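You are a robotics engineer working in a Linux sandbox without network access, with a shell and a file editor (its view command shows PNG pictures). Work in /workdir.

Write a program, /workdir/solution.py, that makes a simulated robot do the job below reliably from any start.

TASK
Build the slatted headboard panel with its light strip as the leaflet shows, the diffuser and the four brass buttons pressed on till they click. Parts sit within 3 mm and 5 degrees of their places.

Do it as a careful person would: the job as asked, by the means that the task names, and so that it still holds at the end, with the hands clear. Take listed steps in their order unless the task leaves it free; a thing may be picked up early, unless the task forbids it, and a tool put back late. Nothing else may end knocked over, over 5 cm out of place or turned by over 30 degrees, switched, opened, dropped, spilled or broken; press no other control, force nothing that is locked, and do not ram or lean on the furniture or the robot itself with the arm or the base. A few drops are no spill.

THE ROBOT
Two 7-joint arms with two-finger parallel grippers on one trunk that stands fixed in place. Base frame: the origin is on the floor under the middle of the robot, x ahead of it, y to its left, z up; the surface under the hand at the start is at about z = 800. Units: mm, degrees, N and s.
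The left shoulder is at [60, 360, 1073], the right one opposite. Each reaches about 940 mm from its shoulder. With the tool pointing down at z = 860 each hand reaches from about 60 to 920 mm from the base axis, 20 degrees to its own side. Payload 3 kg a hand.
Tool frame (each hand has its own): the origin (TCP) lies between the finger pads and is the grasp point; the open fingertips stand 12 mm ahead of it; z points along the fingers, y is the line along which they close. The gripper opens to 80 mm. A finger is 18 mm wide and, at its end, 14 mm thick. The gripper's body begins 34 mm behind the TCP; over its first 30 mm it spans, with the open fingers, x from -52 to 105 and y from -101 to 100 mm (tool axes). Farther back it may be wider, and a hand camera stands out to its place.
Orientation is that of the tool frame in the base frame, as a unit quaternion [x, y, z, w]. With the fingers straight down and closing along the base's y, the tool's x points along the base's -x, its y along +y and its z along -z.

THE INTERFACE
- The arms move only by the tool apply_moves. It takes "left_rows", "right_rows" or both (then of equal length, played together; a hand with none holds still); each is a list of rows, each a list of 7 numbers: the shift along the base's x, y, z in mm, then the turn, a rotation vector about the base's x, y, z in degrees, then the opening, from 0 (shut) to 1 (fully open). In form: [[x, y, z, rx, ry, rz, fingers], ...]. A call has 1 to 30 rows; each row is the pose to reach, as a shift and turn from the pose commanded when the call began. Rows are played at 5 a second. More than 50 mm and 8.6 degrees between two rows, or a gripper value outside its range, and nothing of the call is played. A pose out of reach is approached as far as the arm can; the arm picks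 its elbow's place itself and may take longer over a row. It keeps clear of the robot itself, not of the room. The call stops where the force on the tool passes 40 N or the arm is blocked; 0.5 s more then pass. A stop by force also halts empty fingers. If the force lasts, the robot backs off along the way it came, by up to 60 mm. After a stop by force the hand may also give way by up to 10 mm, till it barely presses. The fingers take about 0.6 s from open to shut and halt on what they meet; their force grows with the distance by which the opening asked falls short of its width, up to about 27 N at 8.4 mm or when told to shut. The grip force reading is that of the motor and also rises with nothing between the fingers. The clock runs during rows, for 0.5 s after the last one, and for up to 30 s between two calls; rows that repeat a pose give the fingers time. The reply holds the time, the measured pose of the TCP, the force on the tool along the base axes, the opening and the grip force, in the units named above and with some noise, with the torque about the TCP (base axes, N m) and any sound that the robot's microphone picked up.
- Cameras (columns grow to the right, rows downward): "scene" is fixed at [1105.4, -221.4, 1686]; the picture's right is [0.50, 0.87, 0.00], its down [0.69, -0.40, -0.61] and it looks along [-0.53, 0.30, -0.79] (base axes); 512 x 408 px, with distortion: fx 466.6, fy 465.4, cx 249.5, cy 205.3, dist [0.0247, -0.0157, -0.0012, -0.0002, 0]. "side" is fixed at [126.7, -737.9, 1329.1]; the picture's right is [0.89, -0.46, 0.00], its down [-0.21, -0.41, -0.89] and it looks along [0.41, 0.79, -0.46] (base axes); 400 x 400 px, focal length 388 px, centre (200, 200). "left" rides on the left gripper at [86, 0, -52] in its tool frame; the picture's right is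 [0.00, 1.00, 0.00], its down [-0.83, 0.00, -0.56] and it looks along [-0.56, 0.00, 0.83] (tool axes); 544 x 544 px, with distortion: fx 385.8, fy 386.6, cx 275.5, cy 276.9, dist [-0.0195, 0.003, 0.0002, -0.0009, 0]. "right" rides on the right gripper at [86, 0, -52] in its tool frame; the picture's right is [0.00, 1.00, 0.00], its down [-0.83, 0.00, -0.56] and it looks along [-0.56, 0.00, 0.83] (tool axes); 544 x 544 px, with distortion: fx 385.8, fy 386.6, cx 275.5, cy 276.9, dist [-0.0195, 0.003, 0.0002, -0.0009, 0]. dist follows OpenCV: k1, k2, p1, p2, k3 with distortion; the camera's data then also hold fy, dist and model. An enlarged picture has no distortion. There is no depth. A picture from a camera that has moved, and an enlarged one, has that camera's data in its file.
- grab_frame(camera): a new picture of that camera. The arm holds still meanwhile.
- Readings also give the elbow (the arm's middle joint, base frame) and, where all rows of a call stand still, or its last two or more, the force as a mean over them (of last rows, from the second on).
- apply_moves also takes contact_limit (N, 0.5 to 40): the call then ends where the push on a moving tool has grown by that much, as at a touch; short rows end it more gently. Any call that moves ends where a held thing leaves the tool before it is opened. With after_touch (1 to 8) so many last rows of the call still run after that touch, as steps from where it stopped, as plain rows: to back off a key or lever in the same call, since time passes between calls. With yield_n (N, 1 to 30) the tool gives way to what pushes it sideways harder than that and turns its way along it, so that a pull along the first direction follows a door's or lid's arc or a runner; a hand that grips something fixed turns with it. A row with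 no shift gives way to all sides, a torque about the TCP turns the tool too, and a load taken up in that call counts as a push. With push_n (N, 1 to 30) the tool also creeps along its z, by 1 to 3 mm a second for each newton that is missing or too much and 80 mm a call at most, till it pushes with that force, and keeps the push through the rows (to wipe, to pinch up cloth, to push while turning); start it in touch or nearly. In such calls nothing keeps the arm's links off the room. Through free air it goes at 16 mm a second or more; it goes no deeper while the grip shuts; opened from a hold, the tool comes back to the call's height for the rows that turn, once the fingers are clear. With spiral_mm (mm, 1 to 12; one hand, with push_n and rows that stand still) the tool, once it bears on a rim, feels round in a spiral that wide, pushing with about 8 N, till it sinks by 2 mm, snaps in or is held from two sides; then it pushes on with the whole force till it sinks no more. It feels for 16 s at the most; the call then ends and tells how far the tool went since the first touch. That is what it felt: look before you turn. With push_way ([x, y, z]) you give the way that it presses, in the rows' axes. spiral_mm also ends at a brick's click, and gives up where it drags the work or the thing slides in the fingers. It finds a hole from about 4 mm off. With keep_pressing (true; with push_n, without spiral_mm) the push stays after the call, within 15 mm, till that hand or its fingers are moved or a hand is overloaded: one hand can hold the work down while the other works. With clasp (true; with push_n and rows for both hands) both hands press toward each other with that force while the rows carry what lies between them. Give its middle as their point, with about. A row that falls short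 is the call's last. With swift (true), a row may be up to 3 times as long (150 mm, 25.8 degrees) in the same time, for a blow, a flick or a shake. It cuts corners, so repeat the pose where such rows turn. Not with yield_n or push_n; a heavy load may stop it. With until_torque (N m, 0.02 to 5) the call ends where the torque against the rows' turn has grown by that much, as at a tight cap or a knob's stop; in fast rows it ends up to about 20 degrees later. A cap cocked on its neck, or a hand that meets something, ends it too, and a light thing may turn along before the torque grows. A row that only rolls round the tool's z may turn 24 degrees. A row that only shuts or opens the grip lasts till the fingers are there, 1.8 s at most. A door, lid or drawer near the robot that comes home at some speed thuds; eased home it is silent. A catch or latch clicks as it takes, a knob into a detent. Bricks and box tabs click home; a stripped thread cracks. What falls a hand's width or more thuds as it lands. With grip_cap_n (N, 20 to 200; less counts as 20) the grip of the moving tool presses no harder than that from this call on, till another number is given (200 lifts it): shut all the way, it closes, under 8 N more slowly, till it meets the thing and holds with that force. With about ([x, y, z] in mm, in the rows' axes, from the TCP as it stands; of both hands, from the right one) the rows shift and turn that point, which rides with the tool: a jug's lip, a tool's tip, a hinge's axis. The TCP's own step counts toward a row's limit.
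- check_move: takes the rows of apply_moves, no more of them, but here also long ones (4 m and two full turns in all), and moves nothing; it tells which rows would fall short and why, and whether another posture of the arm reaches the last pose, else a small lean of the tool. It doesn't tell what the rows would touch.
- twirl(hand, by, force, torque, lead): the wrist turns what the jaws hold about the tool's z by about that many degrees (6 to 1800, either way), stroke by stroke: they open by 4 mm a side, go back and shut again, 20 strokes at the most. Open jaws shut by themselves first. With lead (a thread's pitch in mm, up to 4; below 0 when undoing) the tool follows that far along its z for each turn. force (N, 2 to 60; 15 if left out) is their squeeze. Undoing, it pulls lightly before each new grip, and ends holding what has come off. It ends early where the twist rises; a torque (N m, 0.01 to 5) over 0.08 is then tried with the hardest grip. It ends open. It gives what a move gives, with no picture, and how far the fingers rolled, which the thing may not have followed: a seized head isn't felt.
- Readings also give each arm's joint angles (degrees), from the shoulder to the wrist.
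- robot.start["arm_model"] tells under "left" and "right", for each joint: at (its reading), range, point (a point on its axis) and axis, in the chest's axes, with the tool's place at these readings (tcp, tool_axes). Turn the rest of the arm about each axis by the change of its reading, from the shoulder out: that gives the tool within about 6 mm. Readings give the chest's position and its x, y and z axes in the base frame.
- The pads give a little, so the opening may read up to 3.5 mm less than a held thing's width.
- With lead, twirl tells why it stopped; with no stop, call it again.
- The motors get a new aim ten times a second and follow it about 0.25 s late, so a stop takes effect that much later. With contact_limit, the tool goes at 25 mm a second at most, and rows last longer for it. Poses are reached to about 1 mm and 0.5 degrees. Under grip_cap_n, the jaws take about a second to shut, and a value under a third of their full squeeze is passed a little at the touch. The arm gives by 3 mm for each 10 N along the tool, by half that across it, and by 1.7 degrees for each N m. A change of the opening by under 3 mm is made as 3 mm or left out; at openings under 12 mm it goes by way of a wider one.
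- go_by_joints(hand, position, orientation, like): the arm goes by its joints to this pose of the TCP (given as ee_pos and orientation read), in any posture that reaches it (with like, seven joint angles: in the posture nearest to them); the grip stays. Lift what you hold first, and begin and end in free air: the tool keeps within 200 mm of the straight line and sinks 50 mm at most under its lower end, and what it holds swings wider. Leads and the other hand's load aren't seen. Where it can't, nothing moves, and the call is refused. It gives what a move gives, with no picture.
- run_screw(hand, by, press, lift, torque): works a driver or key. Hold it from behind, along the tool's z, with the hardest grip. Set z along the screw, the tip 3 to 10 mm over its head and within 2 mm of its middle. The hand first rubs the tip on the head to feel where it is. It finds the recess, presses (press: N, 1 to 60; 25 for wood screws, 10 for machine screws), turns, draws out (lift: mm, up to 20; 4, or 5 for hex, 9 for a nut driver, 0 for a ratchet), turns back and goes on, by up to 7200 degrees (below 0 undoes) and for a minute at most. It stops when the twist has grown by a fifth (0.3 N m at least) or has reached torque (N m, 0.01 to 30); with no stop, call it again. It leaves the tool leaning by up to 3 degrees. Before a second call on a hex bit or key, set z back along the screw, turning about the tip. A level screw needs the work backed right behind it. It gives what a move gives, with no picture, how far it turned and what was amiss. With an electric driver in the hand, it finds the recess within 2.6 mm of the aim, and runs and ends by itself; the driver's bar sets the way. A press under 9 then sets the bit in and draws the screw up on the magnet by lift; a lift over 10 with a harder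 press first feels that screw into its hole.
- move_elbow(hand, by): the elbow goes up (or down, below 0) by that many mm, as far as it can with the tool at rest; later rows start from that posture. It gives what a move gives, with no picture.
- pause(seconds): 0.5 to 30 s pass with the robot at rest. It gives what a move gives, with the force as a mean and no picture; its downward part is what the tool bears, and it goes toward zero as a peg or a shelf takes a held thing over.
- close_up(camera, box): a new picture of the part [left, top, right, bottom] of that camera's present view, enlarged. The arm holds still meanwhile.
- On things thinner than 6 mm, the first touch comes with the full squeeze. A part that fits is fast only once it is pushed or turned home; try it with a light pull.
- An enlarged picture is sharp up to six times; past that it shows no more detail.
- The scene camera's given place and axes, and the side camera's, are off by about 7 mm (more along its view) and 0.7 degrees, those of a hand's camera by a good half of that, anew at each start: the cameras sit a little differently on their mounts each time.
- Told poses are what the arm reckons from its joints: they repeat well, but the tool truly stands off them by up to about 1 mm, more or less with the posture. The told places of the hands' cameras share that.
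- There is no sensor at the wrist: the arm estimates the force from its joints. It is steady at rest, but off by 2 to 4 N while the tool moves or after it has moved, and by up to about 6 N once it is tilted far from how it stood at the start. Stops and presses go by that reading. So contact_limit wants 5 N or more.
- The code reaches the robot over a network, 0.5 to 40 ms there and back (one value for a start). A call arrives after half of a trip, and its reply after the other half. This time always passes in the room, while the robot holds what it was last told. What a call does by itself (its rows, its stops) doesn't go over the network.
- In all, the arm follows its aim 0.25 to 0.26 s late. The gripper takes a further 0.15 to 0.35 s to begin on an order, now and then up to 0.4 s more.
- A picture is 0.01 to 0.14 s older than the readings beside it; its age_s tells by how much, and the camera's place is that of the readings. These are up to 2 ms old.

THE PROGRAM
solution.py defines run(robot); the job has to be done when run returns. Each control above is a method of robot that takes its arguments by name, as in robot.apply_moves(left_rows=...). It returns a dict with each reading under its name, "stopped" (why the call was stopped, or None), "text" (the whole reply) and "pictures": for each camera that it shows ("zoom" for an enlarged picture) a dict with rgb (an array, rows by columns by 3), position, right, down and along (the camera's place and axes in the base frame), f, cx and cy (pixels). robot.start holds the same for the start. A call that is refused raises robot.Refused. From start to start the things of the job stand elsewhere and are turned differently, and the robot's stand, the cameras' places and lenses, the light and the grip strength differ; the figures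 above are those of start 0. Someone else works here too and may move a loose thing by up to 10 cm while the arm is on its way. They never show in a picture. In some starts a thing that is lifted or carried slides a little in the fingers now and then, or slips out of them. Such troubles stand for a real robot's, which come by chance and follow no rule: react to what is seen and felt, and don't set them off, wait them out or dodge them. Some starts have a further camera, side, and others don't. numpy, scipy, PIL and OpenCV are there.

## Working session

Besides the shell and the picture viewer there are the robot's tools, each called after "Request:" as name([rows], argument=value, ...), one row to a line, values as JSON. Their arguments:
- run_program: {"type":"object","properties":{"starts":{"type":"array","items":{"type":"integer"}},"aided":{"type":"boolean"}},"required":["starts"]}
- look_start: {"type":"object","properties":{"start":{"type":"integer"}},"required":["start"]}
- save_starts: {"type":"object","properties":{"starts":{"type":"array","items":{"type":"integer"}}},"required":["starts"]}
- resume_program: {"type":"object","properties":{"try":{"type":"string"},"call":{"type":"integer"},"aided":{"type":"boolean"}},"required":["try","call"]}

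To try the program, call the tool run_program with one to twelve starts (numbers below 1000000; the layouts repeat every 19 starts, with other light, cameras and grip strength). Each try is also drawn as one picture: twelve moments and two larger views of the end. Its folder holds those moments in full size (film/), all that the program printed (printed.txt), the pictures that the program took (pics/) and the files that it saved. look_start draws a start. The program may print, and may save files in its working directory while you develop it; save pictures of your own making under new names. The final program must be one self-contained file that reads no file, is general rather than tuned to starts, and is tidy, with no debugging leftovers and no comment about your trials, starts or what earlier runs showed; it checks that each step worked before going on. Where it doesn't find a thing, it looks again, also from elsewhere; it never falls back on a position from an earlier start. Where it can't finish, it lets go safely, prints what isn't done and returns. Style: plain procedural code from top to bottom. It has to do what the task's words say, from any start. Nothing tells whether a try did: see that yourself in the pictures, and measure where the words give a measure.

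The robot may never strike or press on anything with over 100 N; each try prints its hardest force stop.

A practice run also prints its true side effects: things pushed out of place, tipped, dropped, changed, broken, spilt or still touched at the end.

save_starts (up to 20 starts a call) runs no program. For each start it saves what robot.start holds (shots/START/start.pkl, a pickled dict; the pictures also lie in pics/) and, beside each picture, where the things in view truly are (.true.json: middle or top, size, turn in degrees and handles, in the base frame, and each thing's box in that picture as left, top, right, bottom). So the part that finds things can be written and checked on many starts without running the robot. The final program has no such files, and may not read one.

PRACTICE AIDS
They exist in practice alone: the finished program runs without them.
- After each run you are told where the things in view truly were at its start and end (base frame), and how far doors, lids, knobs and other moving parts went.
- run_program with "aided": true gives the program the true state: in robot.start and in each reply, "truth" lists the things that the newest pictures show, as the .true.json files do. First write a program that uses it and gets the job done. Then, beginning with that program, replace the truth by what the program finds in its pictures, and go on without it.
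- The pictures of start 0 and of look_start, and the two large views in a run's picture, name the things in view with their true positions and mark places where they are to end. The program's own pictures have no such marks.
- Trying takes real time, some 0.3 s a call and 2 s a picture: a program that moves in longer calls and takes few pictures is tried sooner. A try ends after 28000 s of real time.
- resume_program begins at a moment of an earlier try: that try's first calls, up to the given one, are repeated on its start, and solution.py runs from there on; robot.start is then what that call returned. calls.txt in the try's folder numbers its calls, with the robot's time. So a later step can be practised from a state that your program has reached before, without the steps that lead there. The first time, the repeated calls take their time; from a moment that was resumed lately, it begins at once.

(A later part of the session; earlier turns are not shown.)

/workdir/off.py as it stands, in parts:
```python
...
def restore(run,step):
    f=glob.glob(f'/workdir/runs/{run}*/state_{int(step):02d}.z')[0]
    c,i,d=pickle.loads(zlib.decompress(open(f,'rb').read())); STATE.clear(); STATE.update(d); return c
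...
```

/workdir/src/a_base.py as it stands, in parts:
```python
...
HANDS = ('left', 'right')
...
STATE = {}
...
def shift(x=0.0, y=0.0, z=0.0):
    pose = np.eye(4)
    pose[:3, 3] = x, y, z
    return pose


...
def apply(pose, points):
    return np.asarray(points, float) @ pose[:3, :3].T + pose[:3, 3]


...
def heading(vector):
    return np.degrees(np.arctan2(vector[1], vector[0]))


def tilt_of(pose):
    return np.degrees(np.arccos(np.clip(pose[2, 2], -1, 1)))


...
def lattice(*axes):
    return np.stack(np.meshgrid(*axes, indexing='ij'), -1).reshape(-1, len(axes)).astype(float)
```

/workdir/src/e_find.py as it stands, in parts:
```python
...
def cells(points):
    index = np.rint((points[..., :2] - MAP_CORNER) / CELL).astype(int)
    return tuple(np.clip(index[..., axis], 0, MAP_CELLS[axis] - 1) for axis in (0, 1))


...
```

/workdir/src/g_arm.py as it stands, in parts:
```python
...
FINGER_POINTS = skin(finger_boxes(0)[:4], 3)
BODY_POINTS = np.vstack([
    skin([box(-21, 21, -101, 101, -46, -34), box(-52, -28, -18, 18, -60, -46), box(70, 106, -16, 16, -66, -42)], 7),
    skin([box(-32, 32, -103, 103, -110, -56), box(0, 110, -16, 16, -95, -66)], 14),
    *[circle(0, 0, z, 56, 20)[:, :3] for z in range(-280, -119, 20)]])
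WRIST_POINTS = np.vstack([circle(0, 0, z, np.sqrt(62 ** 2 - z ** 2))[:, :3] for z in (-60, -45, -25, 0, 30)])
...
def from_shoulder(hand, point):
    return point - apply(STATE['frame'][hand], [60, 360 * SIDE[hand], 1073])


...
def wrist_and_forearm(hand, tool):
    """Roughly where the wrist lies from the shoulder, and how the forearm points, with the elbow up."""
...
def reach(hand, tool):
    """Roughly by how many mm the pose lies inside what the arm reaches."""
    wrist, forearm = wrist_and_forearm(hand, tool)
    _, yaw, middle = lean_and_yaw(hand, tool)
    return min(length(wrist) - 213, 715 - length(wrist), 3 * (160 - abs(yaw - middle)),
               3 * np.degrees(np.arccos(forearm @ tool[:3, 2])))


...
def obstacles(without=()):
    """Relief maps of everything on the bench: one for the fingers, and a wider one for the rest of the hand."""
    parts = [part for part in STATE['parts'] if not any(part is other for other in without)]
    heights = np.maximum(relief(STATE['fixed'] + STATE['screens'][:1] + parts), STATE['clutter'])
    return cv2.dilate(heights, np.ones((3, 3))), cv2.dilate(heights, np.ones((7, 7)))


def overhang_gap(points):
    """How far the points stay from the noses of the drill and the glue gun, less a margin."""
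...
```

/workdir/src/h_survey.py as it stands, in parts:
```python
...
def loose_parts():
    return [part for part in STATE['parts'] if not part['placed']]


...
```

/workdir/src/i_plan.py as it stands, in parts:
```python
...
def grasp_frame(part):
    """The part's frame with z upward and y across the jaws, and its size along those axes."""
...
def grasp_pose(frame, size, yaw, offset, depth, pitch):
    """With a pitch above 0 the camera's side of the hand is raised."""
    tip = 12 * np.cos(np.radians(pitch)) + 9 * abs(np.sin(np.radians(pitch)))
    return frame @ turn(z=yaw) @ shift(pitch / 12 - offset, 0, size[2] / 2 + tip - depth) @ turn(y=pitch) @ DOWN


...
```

```bash
cd /workdir && cat > t13.py <<'EOF'
from off import *
import sys
def why(hand,tool,gap,maps):
    finger = FINGER_POINTS + [0, gap / 2, 0]
    fingers = apply(tool, np.vstack([finger, finger * [1, -1, 1]]))
    wrist = wrist_and_forearm(hand, tool)[0] - from_shoulder(hand, np.zeros(3))
    body=apply(tool,BODY_POINTS); w=wrist+WRIST_POINTS
    return np.array([reach(hand,tool)]+[(p[:,2]-h[cells(p)]).min() for p,h in ((fingers,maps[0]),(body,maps[1]),(w,maps[1]))]+[overhang_gap(body),overhang_gap(w)])
for run,kind in (('016_start62','button'),('016_start66','button'),('016_start63','walnut slat'),('016_start75','button'),('016_start67','batten')):
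    restore(run,99)
    print(run,[ (p['kind'][:3],p['pose'][:3,3].round(),round(tilt_of(p['pose'])),round(heading(p['pose'][:,0]))) for p in loose_parts() if p['kind'] in (kind,'rail')],[s['pose'][:3,3].round() for s in STATE['screens']])
    part=[p for p in loose_parts() if p['kind']==kind][0]
    frame,size=grasp_frame(part); maps=obstacles([part]); R=[]
    for yaw,off,depth,pitch in lattice(range(0,360,10 if kind=='button' else 180),(0,) if kind=='button' else range(-70,71,10),(9,),(0,12,-12,24,-24,36,48)):
        tool=grasp_pose(frame,size,yaw,off,depth,pitch)
        for hand in HANDS:
            if reach(hand,tool)>-20:
                a=why(hand,tool,size[1]+9,maps); b=why(hand,shift(z=45)@tool,60,maps)
                R.append((min(a[[0,2,3,4,5]].min(),b.min(),a[1]*5),hand,yaw,off,pitch,a.round(),b.round()))
    for r in sorted(R,key=lambda r:-r[0])[:4]: print('  ',*r[1:])
EOF
OMP_NUM_THREADS=1 python t13.py; grep -A400 "step 16" runs/016_start75/log.txt | cut -c1-170 | head -30; grep -A400 "step 15" runs/016_start66/log.txt | cut -c1-170 | head -30
```

```text
016_start62 [('but', array([ 141., -444.,  -16.]), 0, 0)] [array([157.,   1., -24.]), array([186., 380., 184.]), array([ 110., -558.,  100.])]
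   right 40.0 0.0 0.0 [104.  -5. -11. 154.  29.  58.] [118.  40.  34. 199.  36.  83.]
   right 40.0 0.0 -12.0 [ 67.  -5.  12. 141.  17.  71.] [ 81.  40.  57. 185.  23.  84.]
   right 50.0 0.0 0.0 [104.  -5. -11. 154.  18.  58.] [118.  24.  34. 199.  18.  83.]
   right 50.0 0.0 12.0 [143.  -5. -15. 165.  23.  70.] [156.   6.  30. 210.  23.  96.]
016_start66 [('but', array([ 160., -465.,  -15.]), 1, 0)] [array([162., -28., -24.]), array([186., 381., 184.]), array([ 110., -555.,  102.])]
   right 30.0 0.0 -24.0 [ 65.   7. -10. 121.  -7.  58.] [ 74.  16.  35. 165.  -4.  67.]
   right 190.0 0.0 48.0 [ 29.   7.  14.  97. -12. 113.] [ 29.  11.  59. 118. -14. 119.]
   right 190.0 0.0 36.0 [ 30.  -1.   7.  71. -14.  79.] [ 25.  11.  52. 114. -14.  80.]
   right 10.0 0.0 -24.0 [ 38.  -3.  -7. 107. -12.  71.] [ 49.  11.  38. 152. -14.  74.]
016_start63 [('rai', array([ -28., -372.,    7.]), 0, 0), ('rai', array([ -28., -310.,    7.]), 0, 0), ('wal', array([185., 305.,  -3.]), 6, 136)] [array([167.,  17., -24.]), array([186., 381., 184.]), array([ 109., -557.,  101.])]
   left 0.0 -60.0 48.0 [  9.  19.  28. 151.  14. 104.] [  9.  65.  73. 192.   8. 109.]
   left 0.0 -70.0 48.0 [ 11.  19.  29. 152.  12. 110.] [ 11.  65.  74. 193.   8. 115.]
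   left 180.0 70.0 -24.0 [120.  20.  35. 170.  12.  85.] [131.  66.  80. 214.   6.  87.]
   left 0.0 -50.0 48.0 [  6.  19.  27. 149.  20.  98.] [  6.  64.  72. 191.   8. 102.]
016_start75 [('but', array([ 153., -367.,  -16.]), 1, 0)] [array([172.,  -3., -24.]), array([187., 380., 184.]), array([ 109., -556.,  101.])]
   right 60.0 0.0 12.0 [127.  -5. -15. 163.  67. 115.] [141.  14.  30. 208.  67. 126.]
   right 70.0 0.0 12.0 [120.  -6. -12. 162.  57. 118.] [134.  39.  33. 206.  55. 129.]
   right 80.0 0.0 12.0 [112.  -6.  -9. 159.  60. 116.] [126.  39.  36. 204.  58. 130.]
   right 90.0 0.0 12.0 [103.  -6.  34. 157.  57. 117.] [117.  39.  79. 201.  55. 126.]
016_start67 [('rai', array([ -29., -372.,    8.]), 0, 0), ('rai', array([ -70., -287.,    8.]), 0, 1), ('bat', array([ -29., -253.,   -1.]), 0, 0)] [array([158.,  21., -24.]), array([187., 381., 183.]), array([ 118., -553.,   95.])]
   left 0.0 70.0 -12.0 [104. -26.   7. 153. 256. 401.] [106.  19.  52. 198. 256. 401.]
   right 0.0 70.0 -12.0 [ 17. -26.   7. 114. 256. 319.] [ 39.  19.  52. 159. 256. 315.]
   left 180.0 -70.0 12.0 [104. -26.  16. 153. 256. 401.] [106.  19.  61. 198. 256. 401.]
   right 180.0 -70.0 12.0 [ 17. -26.  16. 114. 256. 319.] [ 39.  19.  61. 159. 256. 315.]
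[625] ==== step 16 button cpu 245
[629] inspect button [ 153.4 -367.4  -16.3] yaw 0.0 tilt 0.8 clarity 0.88
[629] NO GRASP button
[633] inspect button [ 153.3 -367.2  -15.8] yaw 0.0 tilt 0.8 clarity 0.86
[633] NO GRASP button
[637] inspect button [ 153.6 -367.2  -16.4] yaw 0.0 tilt 0.5 clarity 0.87
[637] NO GRASP button
[641] inspect button [ 153.6 -367.2  -16.4] yaw 0.0 tilt 0.7 clarity 0.88
[641] NO GRASP button
[645] inspect button [ 153.4 -367.3  -16.1] yaw 0.0 tilt 1.0 clarity 0.86
[645] NO GRASP button
[649] inspect button [ 153.4 -367.4  -16.2] yaw 0.0 tilt 0.8 clarity 0.86
[649] NO GRASP button
[653] inspect button [ 153.5 -367.3  -16.6] yaw 0.0 tilt 1.0 clarity 0.87
[653] NO GRASP button
[657] inspect button [ 153.7 -367.3  -17. ] yaw 0.0 tilt 1.0 clarity 0.86
[657] NO GRASP button
[661] inspect button [ 153.4 -367.5  -16.3] yaw 0.0 tilt 1.0 clarity 0.86
[661] NO GRASP button
[665] inspect button [ 153.5 -367.2  -16.5] yaw 0.0 tilt 0.6 clarity 0.87
[665] NO GRASP button
[669] inspect button [ 153.5 -367.2  -16.5] yaw 0.0 tilt 1.0 clarity 0.88
[669] NO GRASP button
[673] inspect button [ 153.5 -367.3  -16.3] yaw 0.0 tilt 1.0 clarity 0.88
[673] NO GRASP button
[677]   last look batten 557 0.79
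[677]   last look batten 551 0.87
[677]   last look channel 57 0.85
[677]   last look strip 0 0.0
[677]   last look diffuser 107 0.96
[451] ==== step 15 button cpu 165
[456] inspect button [ 134.9 -461.9  -15.2] yaw -0.0 tilt 0.8 clarity 0.84
[459] pick button right cost 36.13 play 9 hold [-9.94  0.   14.33] pitch 47.27 fix [-0.97  0.32  0.01] 0.0 support 0.9 37
[462]   miss [-0.28  0.19  0.22]
[463]   gap 0.0
[464]   TAKE FAILED [-0.28  0.19  0.22]
[467] UNWIND right [-25.9, 16.4, 24.8, 117.1, -8.8, 48.2, -156.2] [-4.2, 15.0, 2.2, 117.0, -0.7, 48.2, -161.6]
[471] inspect button [  52.7 -464.2  -15.2] yaw -0.0 tilt 1.0 clarity 0.85
[473] pick button right cost 0.62 play 16 hold [0.   0.   8.53] pitch 1.0 fix [-0.24 -0.26 -0.32] 0.0 support 0.74 49
[476]   miss [-0.6  -0.19 -0.28]
[477]   gap 17.2
[480]   hold change [ 0.49 -1.05 -1.73] [-0.94  0.18  0.  ] merit 0.77 1.2
[480]   assembly [1.1  0.16 0.09] -0.14 0.71
[483]   hover miss [ 0.16 -0.06]
[484]   lowered [-0.12  1.26  0.63] [-1.0, 3.2, 5.6] False
[490]   SOUND ['heard: snap']
[490]   press 16 0.76 [-0.3, -0.9, 1.8]
[491] ==== step 16 button cpu 174
[495] inspect button [ 160.4 -464.8  -16.1] yaw 0.0 tilt 0.4 clarity 0.83
[495] NO GRASP button
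[499] inspect button [ 160.  -464.5  -15. ] yaw -0.0 tilt 0.1 clarity 0.83
[499] NO GRASP button
[503] inspect button [ 160.1 -464.5  -15.4] yaw 0.0 tilt 0.2 clarity 0.82
[503] NO GRASP button
[507] inspect button [ 160.2 -464.6  -15.4] yaw 0.0 tilt 0.5 clarity 0.85
[507] NO GRASP button
[511] inspect button [ 160.4 -464.5  -16. ] yaw 0.0 tilt 0.4 clarity 0.84
[511] NO GRASP button
[515] inspect button [ 160.3 -464.4  -16. ] yaw -0.0 tilt 0.2 clarity 0.81
[515] NO GRASP button
```

```bash
cd /workdir; ls; wc -l src/*.py; cat build.py
```

```text
build.py
d1.py
d2.py
d3.py
dbg.py
lib0.py
lib1.py
lib2.py
m1.py
m2.py
m3.py
m4.py
off.py
pics
runs
shots
solution.py
src
start0
summ.py
t1.py
t10.py
t11.py
t12.py
t13.py
t2.py
t3.py
t4.py
t5.py
t6.py
t7.py
t8.py
t9.py
tools.py
v
x_drill.py
x_gun.py
   77 src/a_base.py
  178 src/b_shapes.py
  195 src/c_fit.py
   59 src/d_panel.py
  251 src/e_find.py
   68 src/f_buttons.py
  272 src/g_arm.py
  210 src/h_survey.py
  148 src/i_plan.py
  164 src/j_handle.py
  188 src/k_seat.py
   59 src/z_run.py
 1869 total
"""build.py [final] [stop=N] [resume=RUN:STEP] [extra=FILE] [key=value]"""
import sys,glob,base64,pickle,zlib
src=''.join(open(f).read() for f in sorted(glob.glob('/workdir/src/[a-z]_*.py')))
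opt=dict(a.split('=') for a in sys.argv[1:] if '=' in a)
if 'final' in sys.argv: src=''.join(l for l in src.splitlines(True) if not l.rstrip().endswith('#DBG'))
else:
    O={k:eval(v) for k,v in opt.items() if k not in('resume','extra')}
    if 'resume' in opt:
        run,step=opt['resume'].split(':'); f=glob.glob(f'/workdir/runs/{run}*/state_{int(step):02d}.z')[0]
        b=open(f,'rb').read(); O['state']=base64.b64encode(b).decode(); print('resume',f.split('/')[3],'call',pickle.loads(zlib.decompress(b))[0])
    src+=open('/workdir/dbg.py').read()+'OPT = %r\n'%O
    if 'extra' in opt: src+=open(opt['extra']).read()
open('/workdir/solution.py','w').write(src); compile(src,'solution.py','exec')
```

```bash
cd /workdir; cat src/a_base.py src/b_shapes.py
```

```text
"""Builds the slatted headboard panel with its light strip.

Lengths are in mm, angles in degrees and poses are 4 x 4 matrices. Once the panel is found,
all poses are given in its frame: origin in the middle of its top face, x away from the robot.
A part's own frame lies in the middle of its bounding box, x along the part and z up.
"""
from contextlib import suppress
from itertools import compress, islice

import cv2
import numpy as np
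from scipy.ndimage import gaussian_filter1d, maximum_filter1d
from scipy.spatial.transform import Rotation

HANDS = ('left', 'right')
SIDE = {'left': 1, 'right': -1}
BOARD_LEVEL = -12.0
TABLE_LEVEL = -24.0
SHORT_DOWELS = [(x, y) for x in (-45, 45) for y in (-133, 133)]
TALL_DOWELS = [(x, y) for x in (-93, 93) for y in (-110, 110)]
NOTCH_PITCH = 36.0

STATE = {}


# ---------------------------------------------------------------- poses

def shift(x=0.0, y=0.0, z=0.0):
    pose = np.eye(4)
    pose[:3, 3] = x, y, z
    return pose


def turn(x=0.0, y=0.0, z=0.0):
    """The pose that turns by this rotation vector."""
    pose = np.eye(4)
    pose[:3, :3] = Rotation.from_rotvec([x, y, z], degrees=True).as_matrix()
    return pose


def twist(values):
    return shift(*values[:3]) @ turn(*values[3:6])


def turn_vector(pose):
    return Rotation.from_matrix(pose[:3, :3]).as_rotvec(degrees=True)


def inverse(pose):
    return np.linalg.inv(pose)


def apply(pose, points):
    return np.asarray(points, float) @ pose[:3, :3].T + pose[:3, 3]


def length(vector):
    return np.linalg.norm(vector, axis=-1)


def heading(vector):
    return np.degrees(np.arctan2(vector[1], vector[0]))


def tilt_of(pose):
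    return np.degrees(np.arccos(np.clip(pose[2, 2], -1, 1)))


def apart(a, b):
    """Distance and angle between two poses."""
    return length(a[:3, 3] - b[:3, 3]), length(turn_vector(a @ inverse(b)))


def lattice(*axes):
    return np.stack(np.meshgrid(*axes, indexing='ij'), -1).reshape(-1, len(axes)).astype(float)


# ---------------------------------------------------------------- shapes
# An edge is a list of samples (point, direction); a box is (low corner, high corner).

def line(a, b):
    a, b = np.array(a, float), np.array(b, float)
    span = length(b - a)
    count = int(np.ceil(span / (3 if span < 45 else 6)))
    steps = (np.arange(count)[:, None] + 0.75) / (count + 0.5)
    return np.hstack([a + (b - a) * steps, np.tile((b - a) / span, (count, 1))])


def outline(corners):
    return [line(a, b) for a, b in zip(corners, corners[1:] + corners[:1])]


def rectangle(x, y, z, middle=0.0):
    return outline([(middle - x, -y, z), (middle + x, -y, z), (middle + x, y, z), (middle - x, y, z)])


def circle(x, y, z, radius, count=12):
    angle = np.arange(count) * 2 * np.pi / count
    cos, sin, zero = np.cos(angle), np.sin(angle), np.zeros(count)
    return np.stack([x + radius * cos, y + radius * sin, z + zero, -sin, cos, zero], 1)


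def prism(profile, half):
    """The edges of an (x, z) profile drawn out along y."""
    edges = [line((x, -half, z), (x, half, z)) for x, z in profile]
    for y in (-half, half):
        edges += outline([(x, y, z) for x, z in profile])
    return edges


def box(x0, x1, y0, y1, z0, z1):
    return np.array([[x0, y0, z0], [x1, y1, z1]], float)


def make_shape(size, edges, boxes, posts=()):
    """Posts are upright cylinders (x, y, radius, foot, top), whose outline depends on the view."""
    return {'size': np.array(size, float), 'edges': np.vstack(edges), 'boxes': np.array(boxes), 'posts': posts}


def bridge_shape(height, groove):
    """A slat or the channel: a bar with two notches underneath."""
    top, foot, notch = height / 2, -height / 2, 4 - height / 2
    underside = [(80, foot), (56.5, foot), (56.5, notch), (33.5, notch), (33.5, foot)]
    edges = prism([(-80, top), (80, top)] + underside + [(-x, z) for x, z in underside[::-1]], 10)
    boxes = [box(a, b, -10, 10, foot, top - groove) for a, b in ((-80, -56.5), (-33.5, 33.5), (56.5, 80))]
    boxes.append(box(-80, 80, -10, 10, notch, top - groove))
    if groove:
        edges += rectangle(65.5, 6.5, top) + rectangle(65.5, 6.5, top - groove)
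        boxes += [box(-80, 80, a, a + 3.5, notch, top) for a in (-10, 6.5)]
        boxes += [box(a, a + 14.5, -10, 10, notch, top) for a in (-80, 65.5)]
    return make_shape((160, 20, height), edges, boxes)


def batten_shape():
    profile, teeth, last = [(-147.5, -10), (-147.5, 10)], [], -147.5
    for notch in range(-3, 4):
        a, b = notch * NOTCH_PITCH - 10.3, notch * NOTCH_PITCH + 10.3
        profile += [(a - 1.5, 10), (a, 8.5), (a, 0), (b, 0), (b, 8.5), (b + 1.5, 10)]
        teeth.append(box(last, a, -11, 11, -10, 8.5))
        last = b
    edges = prism(profile + [(147.5, 10), (147.5, -10)], 11)
    edges += [circle(x, 0, z, 4.5) for x in (-133, 133) for z in (-10, 10)]
    teeth.append(box(last, 147.5, -11, 11, -10, 8.5))
    crowns = [tooth + [[1.5, 0, 0], [-1.5, 0, 1.5]] for tooth in teeth]
    return make_shape((295, 22, 20), edges, [box(-147.5, 147.5, -11, 11, -10, 0)] + teeth + crowns)


def rail_shape():
    """The lip points along +y."""
    edges = np.vstack(prism([(-16, -19), (-16, 19), (16, 19), (16, 15), (6, 15), (6, -19)], 150))
    holes = [circle(x, -5, z, 4.5, 16) for x in (-110, 110) for z in (-19, 19)]
    return make_shape((300, 32, 38), [edges[:, [1, 0, 2, 4, 3, 5]]] + holes,
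                      [box(-150, 150, -16, 6, -19, 19), box(-150, 150, -16, 16, 15, 19)])


def plain_shape(size, marks):
    x, y, z = np.array(size) / 2
    return make_shape(size, prism([(-x, -z), (-x, z), (x, z), (x, -z)], y) + marks, [box(-x, x, -y, y, -z, z)])


def panel_shape():
    """The frame lies in the middle of the top face."""
    posts = [(x, y, 4, 0, 11) for x, y in SHORT_DOWELS] + [(x, y, 4, 0, 45) for x, y in TALL_DOWELS]
    tips = [circle(x, y, top + 3, 2.4, 8) for x, y, _, _, top in posts]
    boxes = [box(x - 2.8, x + 2.8, y - 2.8, y + 2.8, 0, top) for x, y, _, _, top in posts]
    return make_shape((210, 300, 12), rectangle(105, 150, 0) + tips, boxes + [box(-105, 105, -150, 150, -12, 0)], posts)


def jig_shape():
    """The work board and the four corners that hold the panel, in the panel's frame."""
    corner = (box(75, 116, 150, 161, BOARD_LEVEL, 0), box(105, 116, 120, 161, BOARD_LEVEL, 0))
    corners = [np.sort(part * [x, y, 1], 0) for part in corner for x in (-1, 1) for y in (-1, 1)]
    return make_shape((340, 900, 12), rectangle(170, 450, BOARD_LEVEL, -40),
                      [box(-210, 130, -450, 450, TABLE_LEVEL, BOARD_LEVEL)] + corners)


def leaflet_shape():
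    """The leaning card with its ruled boxes, and its foot plate. The frame lies in the middle of the lower edge."""
    def on_card(y, up):
        return up * 0.5, y, up * 0.866

    edges = outline([on_card(-210, 7), on_card(210, 7), on_card(210, 304), on_card(-210, 304)])
    edges += [line(on_card(-202, up), on_card(202, up)) for up in (14.5, 102, 190, 278)]
    edges += [line(on_card(y, 15), on_card(y, 278)) for y in (-202, 101, 202)]
    steps = [box(up * 0.5 + 1, 160, -210, 210, 0, up * 0.866) for up in range(8, 305, 8)]
    return make_shape((160, 420, 264), edges, steps + [box(4, 200, -210, 210, 0, 3)])


def nose_shape(sections, rims):
    """The round nose of a tool that overhangs the bench. The frame lies in its tip, z along it."""
    posts = [(0, 0, radius, foot, top) for radius, foot, top in sections]
    boxes = [box(-0.7 * radius, 0.7 * radius, -0.7 * radius, 0.7 * radius, foot, top) for radius, foot, top in sections]
    return make_shape((56, 56, 260), [circle(0, 0, z, radius, 12 + int(1.5 * radius)) for z, radius in rims], boxes, posts)


def assembly_shape(parts):
    """The panel with these parts in their seats, as one shape."""
    panel = SHAPES['panel']
    edges, boxes = [panel['edges']], [panel['boxes']]
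    for part in parts:
        shape, pose = SHAPES[part['kind']], part['pose']
        edges.append(np.hstack([apply(pose, shape['edges'][:, :3]), shape['edges'][:, 3:] @ pose[:3, :3].T]))
        boxes.append(np.sort(apply(pose, shape['boxes']), 1))
    return make_shape(panel['size'], edges, np.vstack(boxes), panel['posts'])


LED_PLACES = (np.arange(8) - 3.5) * 15
SHAPES = {
    'panel': panel_shape(),
    'jig': jig_shape(),
    'leaflet': leaflet_shape(),
    'drill': nose_shape(((3.2, 0, 45), (20, 45, 100), (28, 100, 260)), ((0, 3.2), (45, 8.5), (92, 20.5), (113, 26))),
    'glue gun': nose_shape(((7, 0, 32), (15, 32, 85), (24, 85, 165), (6, 165, 240)), ((32, 10), (165, 20))),
    'batten': batten_shape(),
    'channel': bridge_shape(18, 5),
    'strip': plain_shape((130, 12, 10.6), [edge for x in LED_PLACES for edge in rectangle(3, 3, 5.6, x)]),
    'diffuser': plain_shape((160, 20, 9), rectangle(65.5, 6.5, -4.5)),
    'oak slat': bridge_shape(27, 0),
    'walnut slat': bridge_shape(27, 0),
    'rail': rail_shape(),
    'button': make_shape((18, 18, 15), [circle(0, 0, -7.5, 9, 28)],
                         [box(-x, x, -y, y, -7.5, 7.5) for x, y in ((8.5, 4), (7, 7), (4, 8.5))]),
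}


def post_edges(eye, x, y, radius, foot, top):
    toward = np.arctan2(eye[1] - y, eye[0] - x)
    spread = np.arccos(min(radius / np.hypot(eye[0] - x, eye[1] - y), 1))
    rims = [(x + radius * np.cos(angle), y + radius * np.sin(angle)) for angle in (toward - spread, toward + spread)]
    return [line((*rim, foot), (*rim, top)) for rim in rims]


def button_edges(eye):
    """What this eye sees of a button: the rims of its base, hole and dome, and its outline."""
    base, shoulder = SHAPES['button']['edges'], circle(0, 0, 3.7, 9, 28)
    outward = base[:, :3] * [1 / 9, 1 / 9, 0]
    side_seen = ((eye - base[:, :3]) * outward).sum(1) > 0
    dome_seen = ((eye - shoulder[:, :3]) * (outward + [0, 0, 1])).sum(1) > 0
    edges = [base[side_seen | (eye[2] < -7.5)], shoulder[side_seen | dome_seen]]
    if np.hypot(*eye[:2]) > 0.2 * length(eye):
        edges += post_edges(eye, 0, 0, 9, -7.5, 3.7)
    if eye[2] < -0.25 * length(eye):
        edges.append(circle(0, 0, -7.5, 4.2, 20))
    axes = np.linalg.svd([eye - [0, 0, -5]])[2][[1, 2, 0]]
    dome = circle(0, 0, 0, 12.5, 40).reshape(-1, 2, 3) @ axes + [[0, 0, -5], [0, 0, 0]]
    return np.vstack(edges + [dome[dome[:, 0, 2] > 4.5].reshape(-1, 6)])


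def finger_boxes(gap):
    """Both fingers in the tool frame."""
    steps = ((14, -6, 12), (18, -15, -6), (22, -24, -15), (26, -34, -24))
    one = [box(-9, 9, gap / 2, gap / 2 + thickness, back, front) for thickness, back, front in steps]
    return np.array(one + [np.sort(part * [1, -1, 1], 0) for part in one])
```

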